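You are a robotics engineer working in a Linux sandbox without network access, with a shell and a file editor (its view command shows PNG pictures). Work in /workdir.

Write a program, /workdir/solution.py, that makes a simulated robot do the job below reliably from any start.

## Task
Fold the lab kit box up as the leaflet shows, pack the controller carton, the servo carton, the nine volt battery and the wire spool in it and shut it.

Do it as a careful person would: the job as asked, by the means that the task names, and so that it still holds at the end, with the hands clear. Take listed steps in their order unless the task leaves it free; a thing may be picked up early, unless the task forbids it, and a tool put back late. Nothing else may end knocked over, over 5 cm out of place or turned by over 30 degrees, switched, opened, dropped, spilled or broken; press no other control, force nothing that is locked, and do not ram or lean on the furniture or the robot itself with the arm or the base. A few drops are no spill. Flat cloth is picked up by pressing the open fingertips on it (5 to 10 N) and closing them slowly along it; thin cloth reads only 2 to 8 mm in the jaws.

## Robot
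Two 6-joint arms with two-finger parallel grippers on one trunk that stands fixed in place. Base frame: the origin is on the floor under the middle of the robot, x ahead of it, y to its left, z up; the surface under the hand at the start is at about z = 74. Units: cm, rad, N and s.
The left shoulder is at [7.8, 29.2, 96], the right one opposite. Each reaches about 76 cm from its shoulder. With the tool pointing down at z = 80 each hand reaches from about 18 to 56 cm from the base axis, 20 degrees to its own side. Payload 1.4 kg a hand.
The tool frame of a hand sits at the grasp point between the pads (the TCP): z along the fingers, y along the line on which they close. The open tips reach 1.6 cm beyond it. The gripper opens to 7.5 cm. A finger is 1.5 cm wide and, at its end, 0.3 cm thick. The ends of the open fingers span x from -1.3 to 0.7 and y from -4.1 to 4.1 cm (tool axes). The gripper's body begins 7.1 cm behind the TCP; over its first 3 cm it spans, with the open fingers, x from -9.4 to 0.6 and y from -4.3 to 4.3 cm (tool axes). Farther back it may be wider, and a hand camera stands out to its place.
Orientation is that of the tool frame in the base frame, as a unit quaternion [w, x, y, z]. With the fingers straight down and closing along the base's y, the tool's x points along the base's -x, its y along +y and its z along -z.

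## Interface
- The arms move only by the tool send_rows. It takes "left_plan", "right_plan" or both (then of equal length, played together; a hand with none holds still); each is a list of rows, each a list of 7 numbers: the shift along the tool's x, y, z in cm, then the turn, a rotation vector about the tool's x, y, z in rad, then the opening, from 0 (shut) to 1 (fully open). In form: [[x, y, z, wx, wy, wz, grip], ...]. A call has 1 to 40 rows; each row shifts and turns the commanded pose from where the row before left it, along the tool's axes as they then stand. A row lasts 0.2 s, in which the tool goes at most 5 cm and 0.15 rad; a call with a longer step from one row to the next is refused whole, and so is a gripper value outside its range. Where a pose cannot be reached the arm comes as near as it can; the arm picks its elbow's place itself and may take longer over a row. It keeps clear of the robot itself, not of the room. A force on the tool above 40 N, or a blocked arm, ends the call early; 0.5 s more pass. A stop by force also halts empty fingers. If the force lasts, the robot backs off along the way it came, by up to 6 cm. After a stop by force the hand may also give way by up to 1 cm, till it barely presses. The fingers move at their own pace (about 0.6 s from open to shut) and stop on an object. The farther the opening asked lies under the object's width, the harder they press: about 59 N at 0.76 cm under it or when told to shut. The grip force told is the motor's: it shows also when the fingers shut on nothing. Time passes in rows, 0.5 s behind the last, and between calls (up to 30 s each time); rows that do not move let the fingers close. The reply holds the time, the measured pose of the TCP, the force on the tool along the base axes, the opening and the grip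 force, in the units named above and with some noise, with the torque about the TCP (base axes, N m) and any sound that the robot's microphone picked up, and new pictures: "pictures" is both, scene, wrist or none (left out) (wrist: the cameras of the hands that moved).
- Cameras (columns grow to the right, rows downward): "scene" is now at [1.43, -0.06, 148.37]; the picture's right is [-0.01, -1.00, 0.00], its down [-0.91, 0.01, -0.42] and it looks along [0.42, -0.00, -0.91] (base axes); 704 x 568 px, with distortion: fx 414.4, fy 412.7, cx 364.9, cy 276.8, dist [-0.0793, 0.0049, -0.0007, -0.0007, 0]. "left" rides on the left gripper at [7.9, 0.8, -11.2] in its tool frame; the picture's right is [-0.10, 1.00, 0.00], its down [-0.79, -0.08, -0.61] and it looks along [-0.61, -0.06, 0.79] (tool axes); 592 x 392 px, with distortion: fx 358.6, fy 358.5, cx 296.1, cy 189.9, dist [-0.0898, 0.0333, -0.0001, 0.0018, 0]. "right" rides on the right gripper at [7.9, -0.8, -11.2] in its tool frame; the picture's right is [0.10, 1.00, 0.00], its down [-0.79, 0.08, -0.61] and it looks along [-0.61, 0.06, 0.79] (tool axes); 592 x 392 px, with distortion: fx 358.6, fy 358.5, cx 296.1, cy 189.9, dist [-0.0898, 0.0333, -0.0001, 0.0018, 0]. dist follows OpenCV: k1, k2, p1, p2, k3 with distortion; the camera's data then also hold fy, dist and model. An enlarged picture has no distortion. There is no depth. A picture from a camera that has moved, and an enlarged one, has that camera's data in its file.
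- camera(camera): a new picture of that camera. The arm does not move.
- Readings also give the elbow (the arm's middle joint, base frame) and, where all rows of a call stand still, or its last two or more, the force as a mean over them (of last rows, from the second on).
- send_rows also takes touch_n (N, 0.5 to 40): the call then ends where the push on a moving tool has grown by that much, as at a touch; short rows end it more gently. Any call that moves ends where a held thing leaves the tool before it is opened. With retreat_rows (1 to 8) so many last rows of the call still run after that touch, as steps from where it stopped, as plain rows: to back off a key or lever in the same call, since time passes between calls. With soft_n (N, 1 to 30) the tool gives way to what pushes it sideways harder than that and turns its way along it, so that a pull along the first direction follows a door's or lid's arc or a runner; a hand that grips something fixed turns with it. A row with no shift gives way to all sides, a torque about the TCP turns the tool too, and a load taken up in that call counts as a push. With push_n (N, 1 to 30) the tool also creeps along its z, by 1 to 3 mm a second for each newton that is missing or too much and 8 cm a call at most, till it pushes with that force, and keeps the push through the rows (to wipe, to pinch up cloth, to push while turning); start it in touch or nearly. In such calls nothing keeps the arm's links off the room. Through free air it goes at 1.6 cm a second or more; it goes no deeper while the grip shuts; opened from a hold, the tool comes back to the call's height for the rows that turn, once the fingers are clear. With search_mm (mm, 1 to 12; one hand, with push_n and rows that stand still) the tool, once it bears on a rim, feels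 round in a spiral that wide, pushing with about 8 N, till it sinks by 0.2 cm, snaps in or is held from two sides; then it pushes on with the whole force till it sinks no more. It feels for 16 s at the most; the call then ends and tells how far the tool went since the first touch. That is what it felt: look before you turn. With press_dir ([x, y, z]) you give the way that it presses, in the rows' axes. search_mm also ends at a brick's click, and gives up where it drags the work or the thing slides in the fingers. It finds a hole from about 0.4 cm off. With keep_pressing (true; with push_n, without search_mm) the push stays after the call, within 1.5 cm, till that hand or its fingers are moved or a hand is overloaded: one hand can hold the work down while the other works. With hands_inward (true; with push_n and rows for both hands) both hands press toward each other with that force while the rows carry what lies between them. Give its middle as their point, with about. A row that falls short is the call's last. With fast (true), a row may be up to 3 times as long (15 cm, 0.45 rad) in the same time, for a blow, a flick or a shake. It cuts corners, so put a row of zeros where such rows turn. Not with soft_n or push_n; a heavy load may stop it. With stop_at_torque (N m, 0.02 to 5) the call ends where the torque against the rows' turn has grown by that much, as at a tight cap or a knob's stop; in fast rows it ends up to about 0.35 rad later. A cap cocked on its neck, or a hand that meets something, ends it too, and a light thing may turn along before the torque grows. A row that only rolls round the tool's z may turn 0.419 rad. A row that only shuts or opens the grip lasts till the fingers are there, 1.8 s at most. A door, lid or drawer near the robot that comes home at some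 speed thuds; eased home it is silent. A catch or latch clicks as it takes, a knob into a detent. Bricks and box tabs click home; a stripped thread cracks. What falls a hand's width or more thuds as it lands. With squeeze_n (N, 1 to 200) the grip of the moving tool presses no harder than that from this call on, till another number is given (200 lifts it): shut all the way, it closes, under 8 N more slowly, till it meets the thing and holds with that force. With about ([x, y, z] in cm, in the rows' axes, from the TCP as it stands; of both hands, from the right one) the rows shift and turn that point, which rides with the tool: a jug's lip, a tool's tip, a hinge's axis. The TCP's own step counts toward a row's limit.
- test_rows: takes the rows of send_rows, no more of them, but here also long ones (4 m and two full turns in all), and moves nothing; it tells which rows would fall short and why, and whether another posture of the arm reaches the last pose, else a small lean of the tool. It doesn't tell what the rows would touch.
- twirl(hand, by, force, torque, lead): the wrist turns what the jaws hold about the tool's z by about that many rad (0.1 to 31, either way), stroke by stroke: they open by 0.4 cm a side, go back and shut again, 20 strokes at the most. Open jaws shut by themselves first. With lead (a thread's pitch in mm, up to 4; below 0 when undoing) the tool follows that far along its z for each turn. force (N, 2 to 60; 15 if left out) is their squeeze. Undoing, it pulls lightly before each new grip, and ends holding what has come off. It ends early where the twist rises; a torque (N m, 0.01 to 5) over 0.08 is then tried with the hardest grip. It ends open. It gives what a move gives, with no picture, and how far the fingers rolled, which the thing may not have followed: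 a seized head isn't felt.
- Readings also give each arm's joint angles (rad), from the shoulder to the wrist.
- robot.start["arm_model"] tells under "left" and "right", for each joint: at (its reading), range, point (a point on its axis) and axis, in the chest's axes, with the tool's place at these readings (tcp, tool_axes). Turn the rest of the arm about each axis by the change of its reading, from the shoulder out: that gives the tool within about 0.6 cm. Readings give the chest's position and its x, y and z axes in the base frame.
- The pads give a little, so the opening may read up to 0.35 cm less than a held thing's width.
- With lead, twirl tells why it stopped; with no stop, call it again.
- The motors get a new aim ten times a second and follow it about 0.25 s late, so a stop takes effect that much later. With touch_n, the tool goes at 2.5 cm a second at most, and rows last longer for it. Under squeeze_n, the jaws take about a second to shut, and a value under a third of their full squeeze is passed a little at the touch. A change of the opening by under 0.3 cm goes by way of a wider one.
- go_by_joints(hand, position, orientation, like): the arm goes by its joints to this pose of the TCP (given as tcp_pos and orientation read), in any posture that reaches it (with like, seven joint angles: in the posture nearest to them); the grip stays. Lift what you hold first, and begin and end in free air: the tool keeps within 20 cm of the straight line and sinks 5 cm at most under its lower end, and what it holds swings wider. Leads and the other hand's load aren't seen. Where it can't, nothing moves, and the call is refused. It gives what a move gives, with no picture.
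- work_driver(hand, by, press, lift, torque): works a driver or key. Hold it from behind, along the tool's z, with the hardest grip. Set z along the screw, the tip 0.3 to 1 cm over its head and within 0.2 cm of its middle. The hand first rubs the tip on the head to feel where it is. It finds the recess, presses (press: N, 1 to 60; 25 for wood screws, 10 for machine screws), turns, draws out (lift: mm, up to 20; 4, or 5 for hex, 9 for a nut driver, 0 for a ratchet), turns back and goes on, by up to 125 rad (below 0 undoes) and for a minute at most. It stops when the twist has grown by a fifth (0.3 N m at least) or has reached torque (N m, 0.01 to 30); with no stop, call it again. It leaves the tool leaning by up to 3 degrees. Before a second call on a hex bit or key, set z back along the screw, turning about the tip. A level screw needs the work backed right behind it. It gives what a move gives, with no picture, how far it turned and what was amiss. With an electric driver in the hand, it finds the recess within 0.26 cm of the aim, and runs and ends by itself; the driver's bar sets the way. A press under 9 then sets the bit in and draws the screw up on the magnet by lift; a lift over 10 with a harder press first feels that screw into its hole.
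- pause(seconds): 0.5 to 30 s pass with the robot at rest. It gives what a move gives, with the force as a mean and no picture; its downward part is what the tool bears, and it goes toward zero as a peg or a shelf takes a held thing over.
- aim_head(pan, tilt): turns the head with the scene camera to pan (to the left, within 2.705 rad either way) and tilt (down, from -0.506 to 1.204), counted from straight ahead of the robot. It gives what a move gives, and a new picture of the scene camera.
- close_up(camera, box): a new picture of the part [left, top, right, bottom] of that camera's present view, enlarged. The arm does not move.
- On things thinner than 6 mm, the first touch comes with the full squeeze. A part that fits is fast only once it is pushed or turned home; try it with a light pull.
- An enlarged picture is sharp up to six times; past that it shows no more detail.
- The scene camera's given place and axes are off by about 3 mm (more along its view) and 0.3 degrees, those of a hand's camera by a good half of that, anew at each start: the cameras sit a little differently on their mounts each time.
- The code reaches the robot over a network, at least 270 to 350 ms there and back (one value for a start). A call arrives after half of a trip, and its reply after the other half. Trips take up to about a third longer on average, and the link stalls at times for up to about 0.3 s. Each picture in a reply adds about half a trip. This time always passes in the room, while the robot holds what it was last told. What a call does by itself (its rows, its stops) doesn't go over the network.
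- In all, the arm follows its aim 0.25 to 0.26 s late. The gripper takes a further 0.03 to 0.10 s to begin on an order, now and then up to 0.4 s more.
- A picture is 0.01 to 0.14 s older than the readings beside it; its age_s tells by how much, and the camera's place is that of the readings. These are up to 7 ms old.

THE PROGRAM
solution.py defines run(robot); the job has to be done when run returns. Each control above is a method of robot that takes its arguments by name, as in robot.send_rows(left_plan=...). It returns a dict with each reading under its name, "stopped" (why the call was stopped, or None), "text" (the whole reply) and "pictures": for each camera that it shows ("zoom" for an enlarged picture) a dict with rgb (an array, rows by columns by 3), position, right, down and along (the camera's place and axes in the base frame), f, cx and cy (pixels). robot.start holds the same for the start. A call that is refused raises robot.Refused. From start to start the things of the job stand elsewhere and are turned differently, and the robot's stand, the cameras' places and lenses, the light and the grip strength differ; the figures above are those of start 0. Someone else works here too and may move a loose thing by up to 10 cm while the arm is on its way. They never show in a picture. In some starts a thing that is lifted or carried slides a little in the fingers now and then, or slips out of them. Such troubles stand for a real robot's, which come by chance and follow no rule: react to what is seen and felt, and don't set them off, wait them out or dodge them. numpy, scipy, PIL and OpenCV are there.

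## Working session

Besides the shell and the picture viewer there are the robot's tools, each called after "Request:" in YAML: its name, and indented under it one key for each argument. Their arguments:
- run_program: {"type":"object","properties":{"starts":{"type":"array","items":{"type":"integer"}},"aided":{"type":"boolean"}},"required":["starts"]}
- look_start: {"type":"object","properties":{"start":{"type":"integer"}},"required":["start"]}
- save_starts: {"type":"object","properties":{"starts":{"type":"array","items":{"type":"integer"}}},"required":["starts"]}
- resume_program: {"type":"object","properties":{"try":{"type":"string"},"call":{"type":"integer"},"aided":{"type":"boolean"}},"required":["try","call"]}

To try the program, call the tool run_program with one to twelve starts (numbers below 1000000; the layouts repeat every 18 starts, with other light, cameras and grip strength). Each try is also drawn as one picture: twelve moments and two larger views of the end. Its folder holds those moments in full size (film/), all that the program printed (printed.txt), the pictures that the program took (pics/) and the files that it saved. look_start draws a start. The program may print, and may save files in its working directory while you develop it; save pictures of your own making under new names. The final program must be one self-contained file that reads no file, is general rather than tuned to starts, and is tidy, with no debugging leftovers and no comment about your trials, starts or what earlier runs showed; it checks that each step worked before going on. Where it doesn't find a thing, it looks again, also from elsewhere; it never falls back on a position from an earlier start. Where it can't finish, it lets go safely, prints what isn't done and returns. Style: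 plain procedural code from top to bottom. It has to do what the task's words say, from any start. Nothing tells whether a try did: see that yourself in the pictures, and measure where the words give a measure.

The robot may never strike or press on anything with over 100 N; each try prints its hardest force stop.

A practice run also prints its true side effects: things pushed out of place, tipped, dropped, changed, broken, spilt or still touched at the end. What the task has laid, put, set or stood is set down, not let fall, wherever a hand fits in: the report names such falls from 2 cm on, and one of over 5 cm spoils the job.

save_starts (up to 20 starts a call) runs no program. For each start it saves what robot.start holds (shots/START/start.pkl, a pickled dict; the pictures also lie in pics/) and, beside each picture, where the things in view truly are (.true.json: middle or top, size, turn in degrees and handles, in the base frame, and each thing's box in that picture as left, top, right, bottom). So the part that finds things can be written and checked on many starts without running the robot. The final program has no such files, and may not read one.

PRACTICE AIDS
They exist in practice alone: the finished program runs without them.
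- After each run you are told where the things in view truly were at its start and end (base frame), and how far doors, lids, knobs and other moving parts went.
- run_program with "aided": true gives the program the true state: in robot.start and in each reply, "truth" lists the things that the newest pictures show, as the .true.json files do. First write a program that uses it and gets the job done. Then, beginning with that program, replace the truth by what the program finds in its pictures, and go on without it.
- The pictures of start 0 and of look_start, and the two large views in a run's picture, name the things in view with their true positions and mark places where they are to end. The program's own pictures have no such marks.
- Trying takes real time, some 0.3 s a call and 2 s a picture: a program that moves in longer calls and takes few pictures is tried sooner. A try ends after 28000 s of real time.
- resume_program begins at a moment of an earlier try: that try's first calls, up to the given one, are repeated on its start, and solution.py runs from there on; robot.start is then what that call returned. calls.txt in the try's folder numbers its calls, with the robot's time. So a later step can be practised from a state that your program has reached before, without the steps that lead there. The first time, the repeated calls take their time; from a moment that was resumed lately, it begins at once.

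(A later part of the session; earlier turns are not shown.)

View /tmp/a.png

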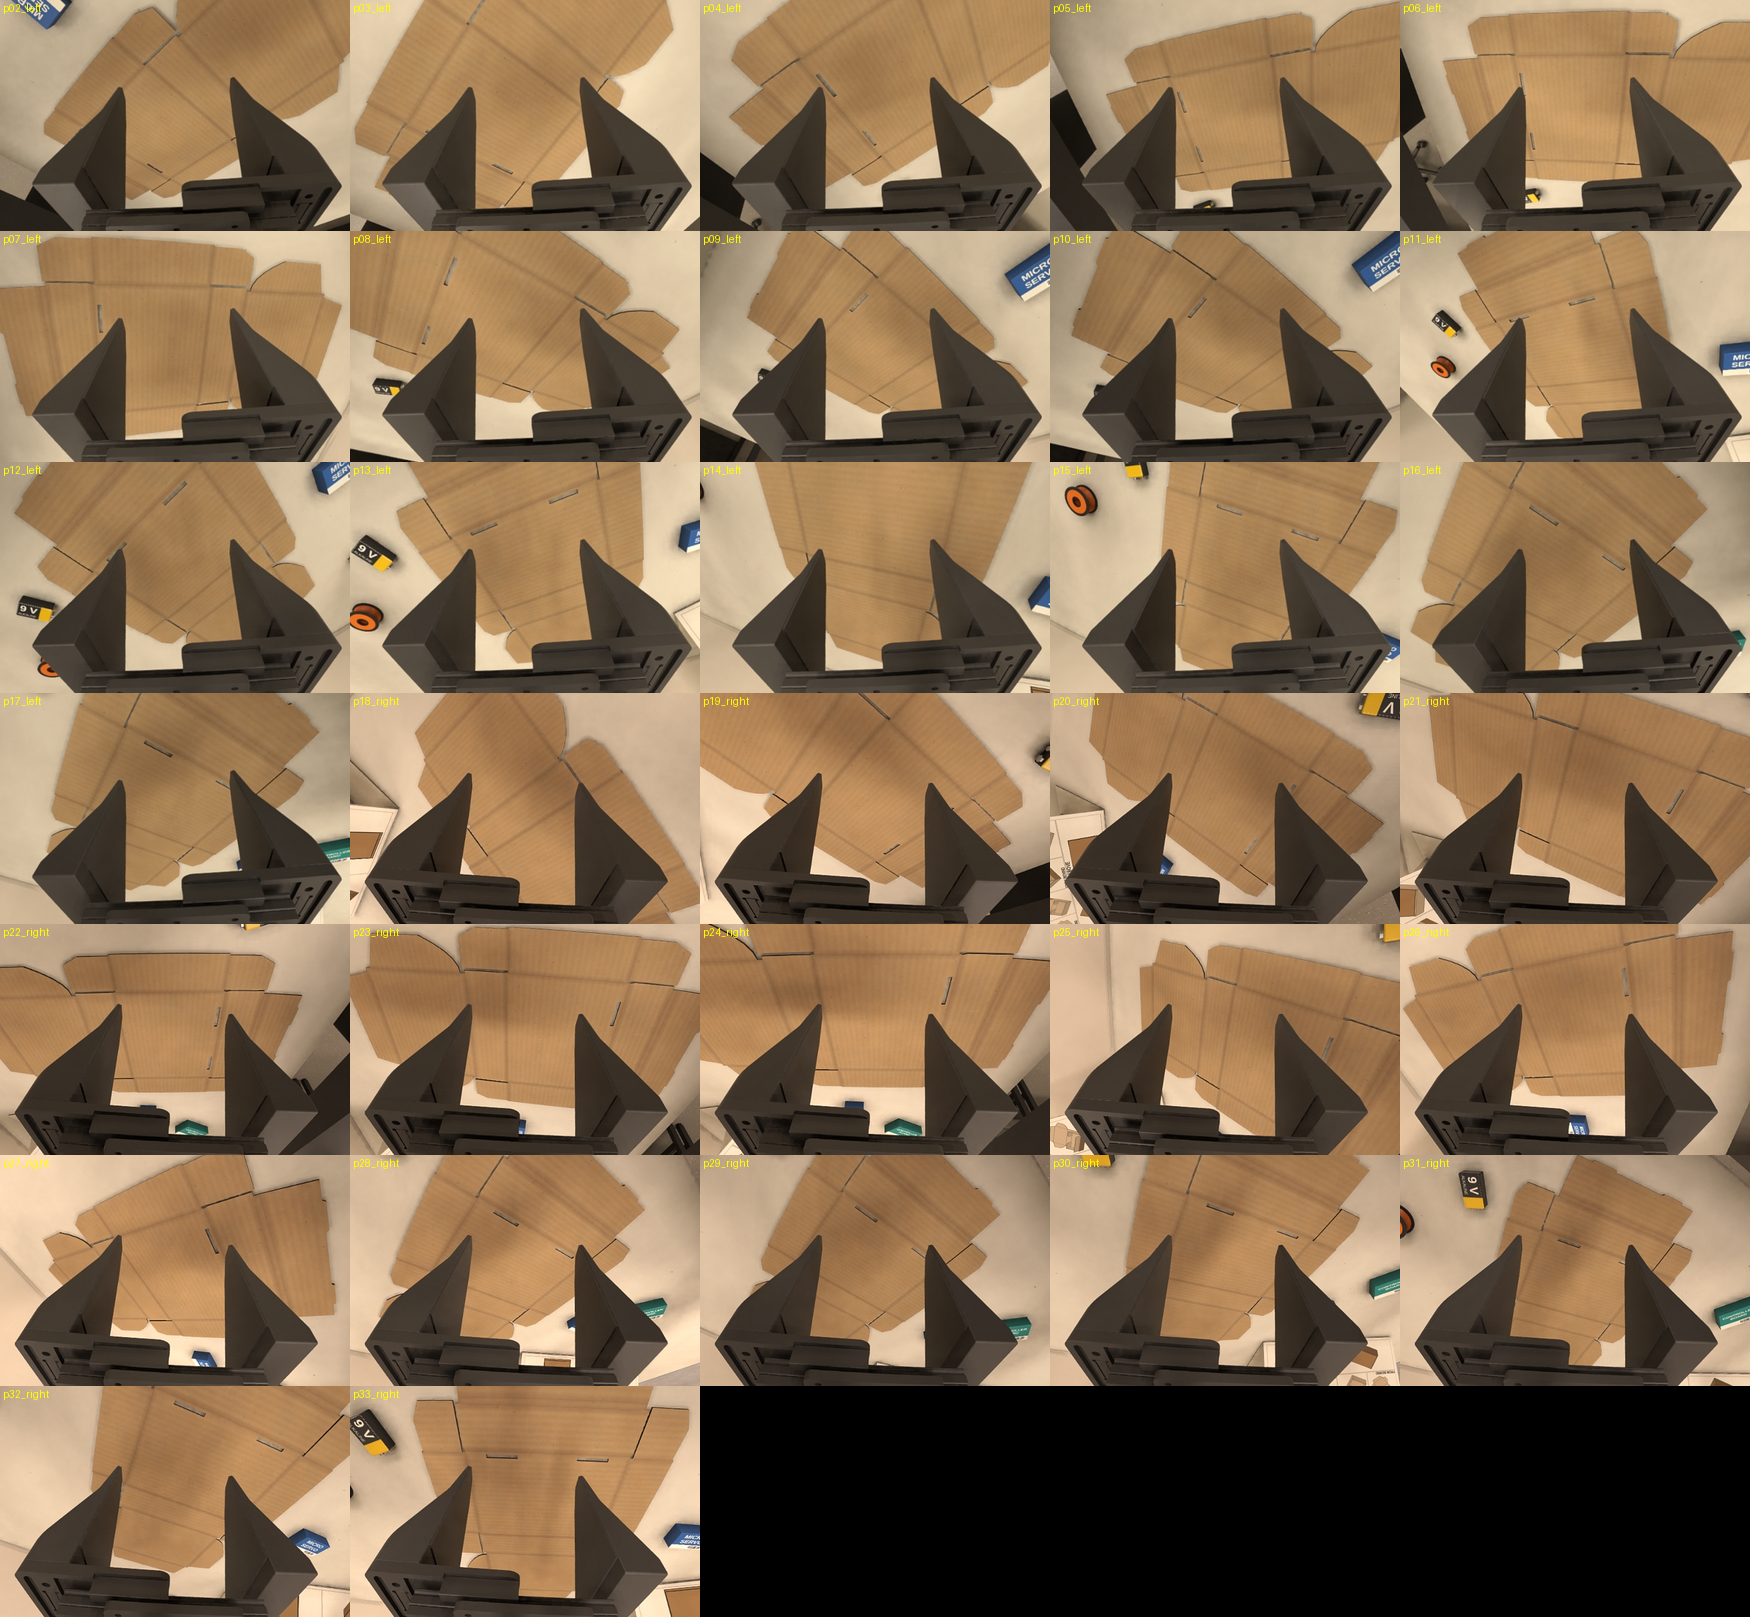

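```bash
cd /workdir/runs; for r in 01[6-9]* 02[0-2]* 03[3-9]* 04[0-9]*; do [ -f $r/log.txt ] && grep -E '^[a-z]* ?(lift|out) |^(right|left|front|lf|rlw|llw|[a-z]+) (lift|out|up|rel)' $r/log.txt | sed "s/^/${r:0:3} /" | cut -c1-190; done | grep -vE ' (lfe|rfe|lbe|rbe) rel' | head -70; cat 034_start17/log.txt | cut -c1-180 | head -32; cat 040_start17/log.txt | cut -c1-200
```

```text
017 lift r at [14.35 -0.19  0.14] err [-0.6  -0.19  0.14] F [10 -1  1] gap 3.89
017 lift r at [14.34 -0.18  0.15] err [-0.61 -0.18  0.15] F [10  0 -1] gap 3.89
017 lift r at [14.33 -0.16  0.18] err [-0.62 -0.16  0.09] F [ 9  0 -2] gap 3.89
017 lift r at [14.31 -0.15  0.28] err [-0.63 -0.15  0.  ] F [ 9 -1 -4] gap 3.89
017 lift r at [14.28 -0.1   0.57] err [-0.65 -0.1   0.11] F [ 8  1 -3] gap 3.86
017 lift r at [8.27 0.82 3.78] err [-6.5   0.82  2.41] F [ 0  0 -1] gap 3.80
018 out l (-1.4,-0.4,-0.1) e(-0.4,-0.4,-0.4) F(-3,0,20) g0.0 r (16.1,0.1,0.5) e(0.1,0.1,0.0) F(1,-1,0) g3.8 | (39.9,3.8,74.1) -88  
018 out l (-16.0,0.1,0.3) e(0.0,0.1,-0.2) F(-1,-0,1) g3.8 r (1.2,-0.5,0.1) e(0.2,-0.5,-0.2) F(2,-1,20) g0.0 | (39.9,3.8,74.1) -88  ls 0.9
019 out l (-1.7,-0.4,-0.3) e(-0.7,-0.4,-0.6) F(-1,-1,26) g0.0 r (16.9,0.1,2.0) e(-0.1,0.1,-0.0) F(-2,3,-1) g0.0 | (39.9,3.8,74.1) -88  rs 4.6
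019 out l (-16.9,-0.1,1.8) e(0.1,-0.1,-0.2) F(2,2,-2) g3.8 r (1.7,-0.6,-0.2) e(0.7,-0.6,-0.5) F(2,-1,26) g0.0 | (39.9,3.8,74.1) -88  rs 4.7
019 out l (-16.9,-0.1,1.9) e(0.1,-0.1,-0.1) F(3,4,-2) g3.8 r (1.7,-0.6,-0.2) e(0.7,-0.6,-0.5) F(-0,-0,26) g0.0 | (39.9,3.8,74.1) -88  rs 4.7
019 out l (-16.7,0.3,2.0) e(0.3,0.3,-0.0) F(0,0,0) g0.0 r (1.7,-0.6,-0.2) e(0.7,-0.6,-0.5) F(1,-0,26) g0.0 | (39.9,3.8,74.1) -88  ls 4.6 rs 4.7
021 right lift l (-2.8,-0.4,-0.1) e(-0.3,-0.4,-0.4) F(-5,1,24) g0.0 r (13.9,0.0,1.9) e(-0.5,0.0,-0.4) F(16,-0,-2) g0.0 | (39.9,3.8,74.1) -88  rs 18.7
021 right out l (-2.9,-0.4,-0.1) e(-0.4,-0.4,-0.4) F(-3,-1,21) g0.0 r (16.0,0.0,0.1) e(-0.0,0.0,-0.1) F(1,1,4) g0.0 | (39.9,3.8,74.1) -88  rs 3.1
021 right up r (8.4,0.1,5.1) e(-1.9,0.1,0.8) F(2,-3,-2) g0.0 | (39.9,3.8,74.1) -88  rs 4.9
021 right rel r (11.7,-0.1,7.9) e(0.0,-0.1,-0.1) F(-0,-0,-2) g0.0 | (39.9,3.8,74.1) -88  rs 4.9
021 left lift l (-13.7,0.3,2.4) e(0.7,0.3,0.1) F(-15,-1,-1) g0.0 r (2.6,-0.4,0.0) e(0.1,-0.4,-0.2) F(5,0,25) g0.0 | (39.9,3.8,74.1) -88  ls 25.0 rs 4.9
021 left out l (-16.1,-0.1,-0.0) e(-0.0,-0.1,-0.2) F(-2,-3,4) g0.0 r (2.6,-0.4,0.0) e(0.1,-0.4,-0.2) F(2,1,22) g0.0 | (39.9,3.8,74.1) -88  ls 5.8 rs 4.9
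021 left up l (-11.7,-0.0,4.6) e(-1.4,-0.0,0.3) F(-6,-3,1) g0.0 | (39.9,3.8,74.1) -88  ls 63.7 rs 4.9
021 left rel l (-11.8,-0.1,8.0) e(-0.2,-0.1,-0.0) F(1,-1,-2) g0.0 | (39.9,3.8,74.1) -88  ls 71.3 rs 4.9 lfe -0.9 lbe -0.9
022 right lift l (-2.8,-0.4,-0.1) e(-0.3,-0.4,-0.4) F(-6,-2,24) g0.0 r (6.6,-0.1,3.9) e(-7.0,-0.1,0.5) F(1,-2,-2) g0.0 | (39.9,3.8,74.1) -88  rs 7.0
022 right out l (-2.8,-0.4,-0.1) e(-0.3,-0.4,-0.4) F(-4,-2,22) g0.0 r (16.0,0.0,0.0) e(-0.0,0.0,-0.1) F(1,-0,3) g0.0 | (39.9,3.8,74.1) -88  rs 7.0
022 right up r (10.7,-0.1,4.8) e(0.4,-0.1,0.6) F(4,-1,1) g0.0 | (39.9,3.8,74.1) -88  rs 75.1
022 right rel r (11.6,-0.1,7.9) e(-0.1,-0.1,-0.1) F(0,-1,-3) g0.0 | (39.9,3.8,74.1) -88  rs 81.2 rfe -1.0 rbe -0.9
022 left lift l (-6.9,0.6,4.2) e(6.7,0.6,0.8) F(0,-1,-1) g0.0 r (2.7,-0.6,0.0) e(0.2,-0.6,-0.2) F(5,-0,25) g0.0 | (39.9,3.8,74.1) -88  rs 81.2 ls 6.5 rfe -0.9 rbe -0.9
022 left out l (-16.0,0.1,-0.1) e(0.1,0.1,-0.2) F(-1,0,4) g0.0 r (2.7,-0.6,0.1) e(0.2,-0.6,-0.2) F(3,1,24) g0.0 | (39.9,3.8,74.1) -88  ls 6.5 rs 81.2 rfe -0.9 rbe -0.9
022 left up l (-10.7,0.4,4.8) e(-0.5,0.4,0.5) F(-6,1,1) g0.0 | (39.9,3.8,74.1) -88  ls 76.0 rs 81.2 rfe -0.9 rbe -0.9
022 left rel l (-11.8,0.1,7.9) e(-0.1,0.1,-0.1) F(1,0,-2) g0.0 | (39.9,3.8,74.1) -88  rs 81.1 ls 82.9 rfe -0.9 lbe -0.7 lfe -0.7 rbe -0.9
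037 out 5 3 2.5 (-0.3,-18.6,-0.1) (2,-5,4) (-0.2,-18.2,2.3) lift 0.1 [-0.1, 0.8, 0.9] (37.1,4.2,74.0)
037 out 5 6 2.5 (-0.1,-18.5,-0.1) (3,-7,4) (-0.1,-18.2,2.2) lift 2.4 [7.6, 5.3, 4.7] (37.1,4.2,74.0)
037 out 5 9 2.5 (-0.1,-18.4,-0.1) (0,-12,2) (-0.2,-18.1,2.3) lift 2.4 [6.3, 6.5, 6.0] (37.1,4.2,74.0)
037 out 12 3 2.5 (-0.0,-18.6,-0.0) (0,-3,5) (-0.1,-17.2,2.5) lift 0.2 [0.1, 1.1, 1.2] (37.1,4.2,74.0)
037 out 12 6 2.5 (-0.1,-18.5,-0.0) (-0,-8,5) (-0.2,-18.1,2.3) lift 2.5 [7.6, 5.7, 5.0] (37.1,4.2,74.0)
037 out 12 9 2.5 (-0.1,-18.4,0.0) (0,-11,5) (-0.1,-14.2,3.3) lift 0.2 [-0.0, 0.8, 1.0] (37.1,4.2,74.0)
037 out 20 3 2.5 (-0.1,-18.6,0.0) (-0,-3,2) (-0.3,-17.2,2.8) lift 0.3 [0.8, 0.5, 0.6] (37.1,4.2,74.0)
037 out 20 6 2.5 (-0.1,-18.5,0.1) (-0,-6,4) (0.1,-15.8,3.1) lift 0.3 [0.4, 1.2, 1.3] (37.1,4.2,74.0)
037 out 20 9 2.5 (-0.1,-18.4,0.1) (1,-10,4) (-0.2,-18.0,2.6) lift 2.7 [7.0, 7.3, 6.6] (37.1,4.2,74.0)
038 front lift l (-0.1,-12.4,8.6) e(-0.1,2.5,0.0) F(-0,-1,-2) g3.4 r (0.5,3.3,0.1) e(0.5,0.3,-0.1) F(1,4,25) g0.0 | (37.0,4.3,74.1) -179  
038 out l (-0.3,-21.4,1.5) e(-0.3,-0.1,0.0) F(4,2,1) g0.0 r (0.4,3.4,0.2) e(0.4,0.4,-0.1) F(0,-0,18) g0.0 | (37.0,4.3,74.1) -179  
040 front lift l (-0.2,-14.2,8.2) e(-0.2,1.0,-0.1) F(-0,-4,-0) g6.8 r (0.6,3.3,0.2) e(0.6,0.3,-0.1) F(-1,2,19) g0.0 | (37.1,4.1,74.1) -180  iw 12.3 wt 13.3 fw 39.2 rs 86.0 lfe 83.1 ls 87.3 r
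040 out l (-0.4,-21.4,1.5) e(-0.4,-0.1,-0.0) F(3,2,2) g0.0 r (0.5,3.3,0.2) e(0.5,0.3,-0.1) F(-0,0,15) g0.0 | (37.1,4.1,74.1) -180  iw 0.8 wt 0.7 fw 16.6 rfe 79.6 lfe 81.4
041 rlw lift l (-3.5,16.4,-0.1) e(0.5,0.4,-0.3) F(-4,-1,21) g0.0 r (7.5,23.8,4.5) e(-4.8,2.0,1.1) F(-2,1,-0) g6.8 | (35.2,4.5,74.2) -144  
041 rlw out l (-3.8,16.5,0.1) e(0.2,0.5,-0.1) F(1,-3,15) g0.0 r (15.6,22.2,2.1) e(1.5,0.4,-0.4) F(-1,-0,2) g3.4 | (35.2,4.5,74.2) -144  
041 rlw up r (8.2,23.1,4.4) e(-1.7,1.3,1.0) F(4,-2,-0) g3.4 | (35.2,4.5,74.2) -144  
041 rlw rel r (12.6,22.0,7.6) e(1.4,0.2,-0.4) F(-1,-1,-3) g3.4 | (35.2,4.5,74.2) -144  
041 llw lift l (3.9,16.5,0.1) e(-0.1,0.5,-0.1) F(5,-1,25) g0.0 r (-12.1,24.0,2.2) e(0.2,2.2,-1.2) F(-5,1,1) g6.8 | (40.3,4.8,74.2) 164  llw 31.7
041 llw out l (4.1,16.7,0.2) e(0.1,0.7,-0.0) F(4,-3,17) g0.0 r (-13.6,23.3,2.0) e(0.5,1.5,-0.5) F(6,3,1) g3.4 | (40.3,4.8,74.2) 164  llw 12.8
041 llw up r (-10.7,22.9,3.0) e(-0.8,1.1,-0.4) F(-9,0,-0) g3.4 | (40.3,4.8,74.2) 164  llw 57.3
041 llw rel r (-10.7,23.5,7.3) e(0.5,1.7,-0.7) F(1,1,-1) g3.4 | (40.5,4.5,74.2) 163  llw 46.5
041 lf lift l (0.4,16.3,-0.1) e(0.4,0.8,-0.3) F(3,-6,24) g0.0 r (-0.8,26.8,4.0) e(-0.8,-3.7,0.5) F(-2,-2,-1) g6.8 | (40.5,4.5,74.2) 163  
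041 lf out l (0.2,16.1,0.0) e(0.2,0.6,-0.2) F(3,-3,18) g0.0 r (0.8,33.7,2.4) e(0.8,1.4,-0.2) F(2,-0,3) g3.3 | (40.5,4.5,74.2) 163  
041 lf up r (-0.1,27.1,4.2) e(-0.1,-1.0,0.8) F(-0,1,-2) g3.3 | (40.5,4.5,74.2) 163  
041 lf rel r (0.6,30.3,7.7) e(0.6,1.0,-0.3) F(1,-1,-3) g3.3 | (40.5,4.5,74.2) 163  
041 lift r (0.6,23.2,13.5) e(0.6,0.9,-0.6) F(3,4,-0) g0.0 | (40.6,4.4,74.1) 162  
042 rlw lift l (-3.8,15.5,-0.0) e(0.2,-0.5,-0.3) F(-3,-3,18) g0.0 r (6.7,23.8,4.6) e(-5.7,2.0,1.2) F(-3,2,-2) g6.8 | (35.0,5.6,74.2) -144  
042 rlw out l (-4.2,15.6,0.2) e(-0.2,-0.4,-0.1) F(-1,1,13) g0.0 r (14.2,21.8,2.5) e(0.1,0.0,0.1) F(1,-2,2) g3.4 | (35.0,5.6,74.2) -144  
042 rlw up r (7.0,22.9,5.0) e(-2.9,1.1,1.6) F(4,-1,1) g3.4 | (35.0,5.6,74.2) -144  
042 rlw rel r (11.3,21.9,8.0) e(0.1,0.1,0.0) F(-2,1,-2) g3.4 | (35.0,5.6,74.2) -144  
042 llw lift l (4.3,15.4,0.2) e(0.3,-0.6,-0.1) F(5,-1,21) g0.0 r (-4.8,23.5,2.6) e(7.6,1.7,-0.9) F(4,1,1) g6.7 | (39.6,5.9,74.2) 165  
042 llw out l (4.6,15.6,0.3) e(0.6,-0.4,-0.0) F(1,-1,15) g0.0 r (-14.1,21.8,2.6) e(-0.0,-0.0,0.1) F(6,2,0) g3.4 | (39.6,5.9,74.2) 165  
042 llw up r (-6.7,22.2,3.8) e(3.3,0.4,0.4) F(-6,-1,-1) g3.4 | (39.6,5.9,74.2) 165  
042 llw rel r (-11.2,21.9,7.9) e(0.0,0.1,-0.1) F(2,1,-2) g3.4 | (39.6,5.9,74.2) 165  
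042 lf lift l (0.8,15.2,0.0) e(0.8,-0.3,-0.3) F(1,-4,21) g0.0 r (-1.4,25.5,4.3) e(-1.4,-5.0,0.8) F(-1,-1,-2) g6.8 | (39.7,5.9,74.2) 165  
042 lf out l (0.6,15.0,0.1) e(0.6,-0.5,-0.2) F(1,-0,16) g0.0 r (-0.1,32.3,2.5) e(-0.1,0.0,-0.0) F(-0,-1,2) g3.4 | (39.7,5.9,74.2) 165  
042 lf up r (-0.8,25.8,4.6) e(-0.8,-2.2,1.1) F(-2,0,-2) g3.4 | (39.7,5.9,74.2) 165  
042 lf rel r (-0.0,29.2,8.0) e(-0.0,-0.1,0.0) F(1,-1,-3) g3.4 | (39.7,5.9,74.2) 165  
042 lift r (0.1,22.2,14.1) e(0.1,-0.1,-0.1) F(3,5,-0) g0.0 | (39.7,5.8,74.1) 165  
043 lid lift r (-0.1,14.6,22.7) e(-0.1,-0.6,-0.3) F(3,1,-2) g6.7 | (37.1,3.9,74.1) -180  
043 lid out r (0.0,29.1,16.2) e(0.0,-0.0,0.1) F(4,-0,-1) g6.7 | (37.1,3.9,74.1) -180  
047 lid lift r (-0.6,22.5,13.7) e(-0.6,-2.5,-1.6) F(3,3,0) g3.4 | (37.1,3.9,74.1) -180  l 8.8
137 r (6.5,-0.0,3.2) e(-0.1,-0.0,0.1) F(7,-6,2) g0.0 | (39.9,3.8,74.1) -88  rs 135.3 ls 82.9 rbe -1.7 rfe -1.7
F9 r (6.2,-0.0,2.9) e(-0.2,-0.0,0.0) F(7,-4,8) g0.0 | (39.9,3.8,74.1) -88  rs 140.0 rbe -10.9 rfe -10.9
F14 r (5.9,-0.1,2.4) e(-0.3,-0.1,-0.2) F(8,-4,14) g0.0 | (39.9,3.8,74.1) -88  rs 146.3 rbe -26.3 rfe -26.3
F19 r (5.5,-0.1,1.6) e(-0.7,-0.1,-0.9) F(7,-1,15) g0.0 | (39.9,3.8,74.1) -88  rs 160.4 rbe -76.6 rfe -76.6
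rel r (11.9,-0.2,9.0) e(-0.1,-0.2,-0.0) F(5,-7,-1) g0.0 | (39.9,3.8,74.1) -88  rs 95.1 rfe -42.5 rbe -42.5
137 l (-6.5,-0.2,3.1) e(0.2,-0.2,0.0) F(-5,-5,4) g0.0 | (39.9,3.8,74.1) -88  ls 135.1 lbe -1.4 lfe -1.4
F9 l (-6.2,-0.2,2.8) e(0.3,-0.2,-0.0) F(-5,-3,9) g0.0 | (39.9,3.8,74.1) -88  ls 139.8 lbe -10.4 lfe -10.4
F14 l (-5.9,-0.2,2.4) e(0.4,-0.2,-0.2) F(-6,-3,13) g0.0 | (39.9,3.8,74.1) -88  ls 145.8 lfe -25.2 lbe -25.2
F19 l (-5.4,-0.2,1.5) e(0.7,-0.2,-0.9) F(-6,-2,13) g0.0 | (39.9,3.8,74.1) -88  ls 160.2 lfe -75.8 lbe -75.8
rel l (-12.2,-0.0,8.8) e(-0.2,-0.0,-0.2) F(-2,-4,-0) g0.0 | (39.9,3.8,74.1) -88  ls 95.0 lbe -42.0 lfe -42.0
grip nvb r (19.0,-6.2,0.1) e(0.0,0.1,-0.2) F(0,-1,1) g2.6 | (39.9,3.8,74.1) -88  
grip ws r (28.7,2.8,-0.0) e(-0.0,-0.0,-0.3) F(-0,1,1) g4.7 | (39.9,3.8,74.1) -88  
take l (-9.8,-2.9,2.9) e(-0.2,0.1,0.3) F(-3,-3,2) g0.2 | (39.8,4.0,74.2) -88  ls 89.9
drag l (-9.8,-2.8,2.9) e(-0.1,0.2,0.2) F(1,-3,1) g0.2 | (38.1,4.0,74.2) -135  
drag l (-9.6,-3.0,2.8) e(0.0,0.0,0.1) F(6,-5,1) g0.2 | (37.1,4.2,74.2) -179  
drop l (-9.7,-2.9,8.4) e(-0.0,0.1,-0.2) F(2,-1,-2) g2.6 | (37.1,4.2,74.2) -179  
MARK turned 55
lfe in l (-12.1,-10.7,4.8) e(-2.3,0.1,2.4) F(-3,1,6) g0.0 | (37.1,4.2,74.1) -179  lfe -33.9 ls 82.9
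lfe l (-8.2,-5.4,2.8) e(-0.2,-1.1,0.3) F(-4,-1,1) g0.0 | (37.1,4.2,74.1) -179  lfe -7.1 wt 1.3
lfe rel l (-6.4,-7.8,8.5) e(-0.1,-0.2,-0.1) F(1,-1,-2) g2.2 | (37.1,4.2,74.1) -179  
rfe in l (8.5,-10.7,2.5) e(-0.1,-0.1,0.0) F(3,-1,1) g0.0 | (37.1,4.2,74.1) -179  rs 93.8
rfe l (8.0,-4.4,2.4) e(0.0,-0.1,-0.0) F(-3,2,-1) g0.0 | (37.1,4.2,74.1) -179  
rfe rel l (6.3,-7.9,8.6) e(-0.0,-0.3,0.1) F(2,-1,-3) g2.2 | (37.1,4.2,74.1) -179  
lbe in r (-9.9,10.6,3.1) e(-0.1,-0.2,0.7) F(1,1,1) g0.0 | (37.1,4.2,74.1) -179  
lbe r (-7.7,4.2,2.4) e(0.3,-0.1,-0.1) F(-2,-2,-1) g0.0 | (37.1,4.2,74.2) -179  
lbe rel r (-6.2,7.6,8.2) e(0.1,-0.0,-0.3) F(4,2,-2) g2.2 | (37.1,4.2,74.2) -179  
rbe in r (8.6,10.6,2.3) e(-0.0,0.0,-0.2) F(2,2,2) g0.0 | (37.1,4.2,74.2) -179  
rbe r (8.1,4.2,2.4) e(0.1,-0.1,-0.1) F(1,2,1) g0.0 | (37.1,4.2,74.2) -179  
rbe rel r (6.3,7.4,8.6) e(0.1,-0.2,-0.0) F(-2,-1,-2) g2.2 | (37.1,4.2,74.2) -179  rs 91.9
  [1 ears] t=285 (37.1,4.2,74.2) -179  
MARK ears 77
in l (-0.3,-18.6,-0.1) e(-0.3,0.2,-0.1) F(1,-7,6) g0.0 | (37.1,4.2,74.1) -179  
2 6.5 1 (-0.10,-18.38,-0.12) (-0.2,-18.3,1.5) lift 1.6
2 6.5 5 (-0.21,-18.38,-0.17) (-0.3,-18.3,1.5) lift 1.6
2 10 1 (-0.32,-18.21,-0.10) (-0.3,-18.1,1.5) lift 1.6
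2 4 2.5 (-0.14,-18.52,-0.14) (-0.2,-18.4,1.6) lift 1.8
5 6.5 1 (-0.24,-18.40,-0.10) (-0.3,-18.3,1.6) lift 1.6
5 6.5 5 (-0.21,-18.40,-0.13) (-0.2,-18.3,1.7) lift 1.7
5 10 1 (-0.17,-18.27,-0.09) (-0.2,-18.1,1.6) lift 1.6
5 4 2.5 (-0.19,-18.47,-0.10) (-0.3,-18.4,1.6) lift 1.6
8 6.5 1 (-0.23,-18.38,-0.08) (-0.2,-18.3,1.6) lift 1.6
8 6.5 5 (-0.20,-18.41,-0.12) (-0.2,-18.3,1.5) lift 1.5
8 10 1 (-0.22,-18.23,-0.06) (-0.3,-18.1,1.6) lift 1.6
8 4 2.5 (-0.27,-18.57,-0.10) (-0.3,-18.5,1.5) lift 1.6
front in l (-0.1,-18.5,-0.1) e(-0.1,0.3,-0.1) F(5,-8,2) g6.8 | (37.1,4.1,74.1) -180  
front lift l (-0.2,-14.2,8.2) e(-0.2,1.0,-0.1) F(-0,-4,-0) g6.8 r (0.6,3.3,0.2) e(0.6,0.3,-0.1) F(-1,2,19) g0.0 | (37.1,4.1,74.1) -180  iw 12.3 wt 13.3 fw 39.2 rs 86.0 lfe 83.1 ls 87.3 rfe 81.4
out l (-0.4,-21.4,1.5) e(-0.4,-0.1,-0.0) F(3,2,2) g0.0 r (0.5,3.3,0.2) e(0.5,0.3,-0.1) F(-0,0,15) g0.0 | (37.1,4.1,74.1) -180  iw 0.8 wt 0.7 fw 16.6 rfe 79.6 lfe 81.4
80 l (-0.3,-8.5,8.5) e(-0.3,0.7,0.3) F(-4,-1,-2) g0.0 | (37.1,4.1,74.1) -180  iw 5.3 wt 6.3 fw 81.9 lfe 88.5 rfe 88.3 rs 83.7 ls 85.3
open l (-0.2,-8.4,8.0) e(-0.2,0.6,0.1) F(-1,0,2) g6.0 | (37.1,4.1,74.1) -180  iw 3.8 wt 4.5 fw 85.3
r90 l (0.0,-3.7,5.5) e(0.0,-0.8,-0.1) F(2,-4,8) g5.4 | (37.1,4.1,74.1) -180  wt 66.3 iw 24.7 fw 90.9 lfe 98.2 rfe 98.3 rs 85.3
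   >> r130 stopped in row 8 (left hand): the held thing left the tool; the commanded pose is now the measured one
r130 l (0.0,-3.8,2.5) e(0.0,0.1,-0.2) F(-2,-0,3) g4.0 | (37.1,4.2,74.1) -180  iw 35.5 wt 97.0 fw 89.2 lfe 89.6 rfe 89.6 rs 90.0 ls 90.0
   >> r160 stopped in row 3 (left hand): the held thing left the tool; the commanded pose is now the measured one
   >>  stopped in row 2 (left hand): the held thing left the tool; the commanded pose is now the measured one
r160 l (-0.1,-5.5,1.6) e(-0.1,0.2,0.3) F(-1,-3,7) g2.2 | (37.1,4.1,74.1) -180  iw 66.1 wt 94.5
pinch l (-0.3,-5.9,1.7) e(-0.3,0.9,0.2) F(-2,1,0) g0.9 | (37.3,3.1,74.2) -180 1 iw 104.8 wt 75.5
MARK pinch 132
F6 l (-0.3,-6.0,1.6) e(-0.3,0.8,0.3) F(-2,2,11) g0.8 | (37.3,3.1,74.2) -180 1 
F10 l (-0.3,-6.1,1.6) e(-0.3,0.8,0.3) F(-0,1,13) g0.8 | (37.3,3.1,74.2) -180 1 
F15 l (-0.2,-6.1,1.5) e(-0.2,0.8,0.2) F(1,1,19) g0.8 | (37.3,3.1,74.2) -180 1 
  [1 home] t=450 (37.3,3.1,74.3) -180 1 
free l (0.2,-5.7,8.0) e(0.2,0.3,0.0) F(2,-3,-3) g2.6 | (37.3,3.2,74.2) -180  wt 77.0 iw 102.0
  [2 front] t=459 (37.3,3.2,74.2) -180  
MARK front 140
take l (0.0,-7.2,3.4) e(0.0,0.1,-0.1) F(1,-1,2) g0.9 | (37.3,3.0,74.2) -180  iw 103.4
drag l (-0.0,-7.3,3.5) e(-0.0,-0.0,-0.1) F(-2,2,-1) g0.9 | (36.9,12.7,74.2) -155  
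drop l (0.0,-7.5,9.5) e(0.0,-0.2,0.0) F(2,-1,-4) g3.0 | (36.9,12.7,74.2) -155  iw 102.0
rlw 1.5876673425784915 right [-3.   17.    0.28] (1, 12, 0, -40, 22, 0)
rlw in r (13.5,21.9,-0.0) e(-0.3,0.1,-0.0) F(14,-0,3) g6.8 | (36.9,12.7,74.2) -155  iw 100.3 wt 78.7
   >> rlw lift left hand out of reach, approached as far as the arm can: row 1 (row 1: the arm would meet the other arm; short by 2.7 cm and 0.087 rad)
   >> rlw lift right hand out of reach, approached as far as the arm can: row 1 (row 1: the arm would meet the other arm; short by 0.9 cm and 0.017 rad)
ABORT
  [3 abort] t=485 (36.9,12.7,74.2) -155  
```

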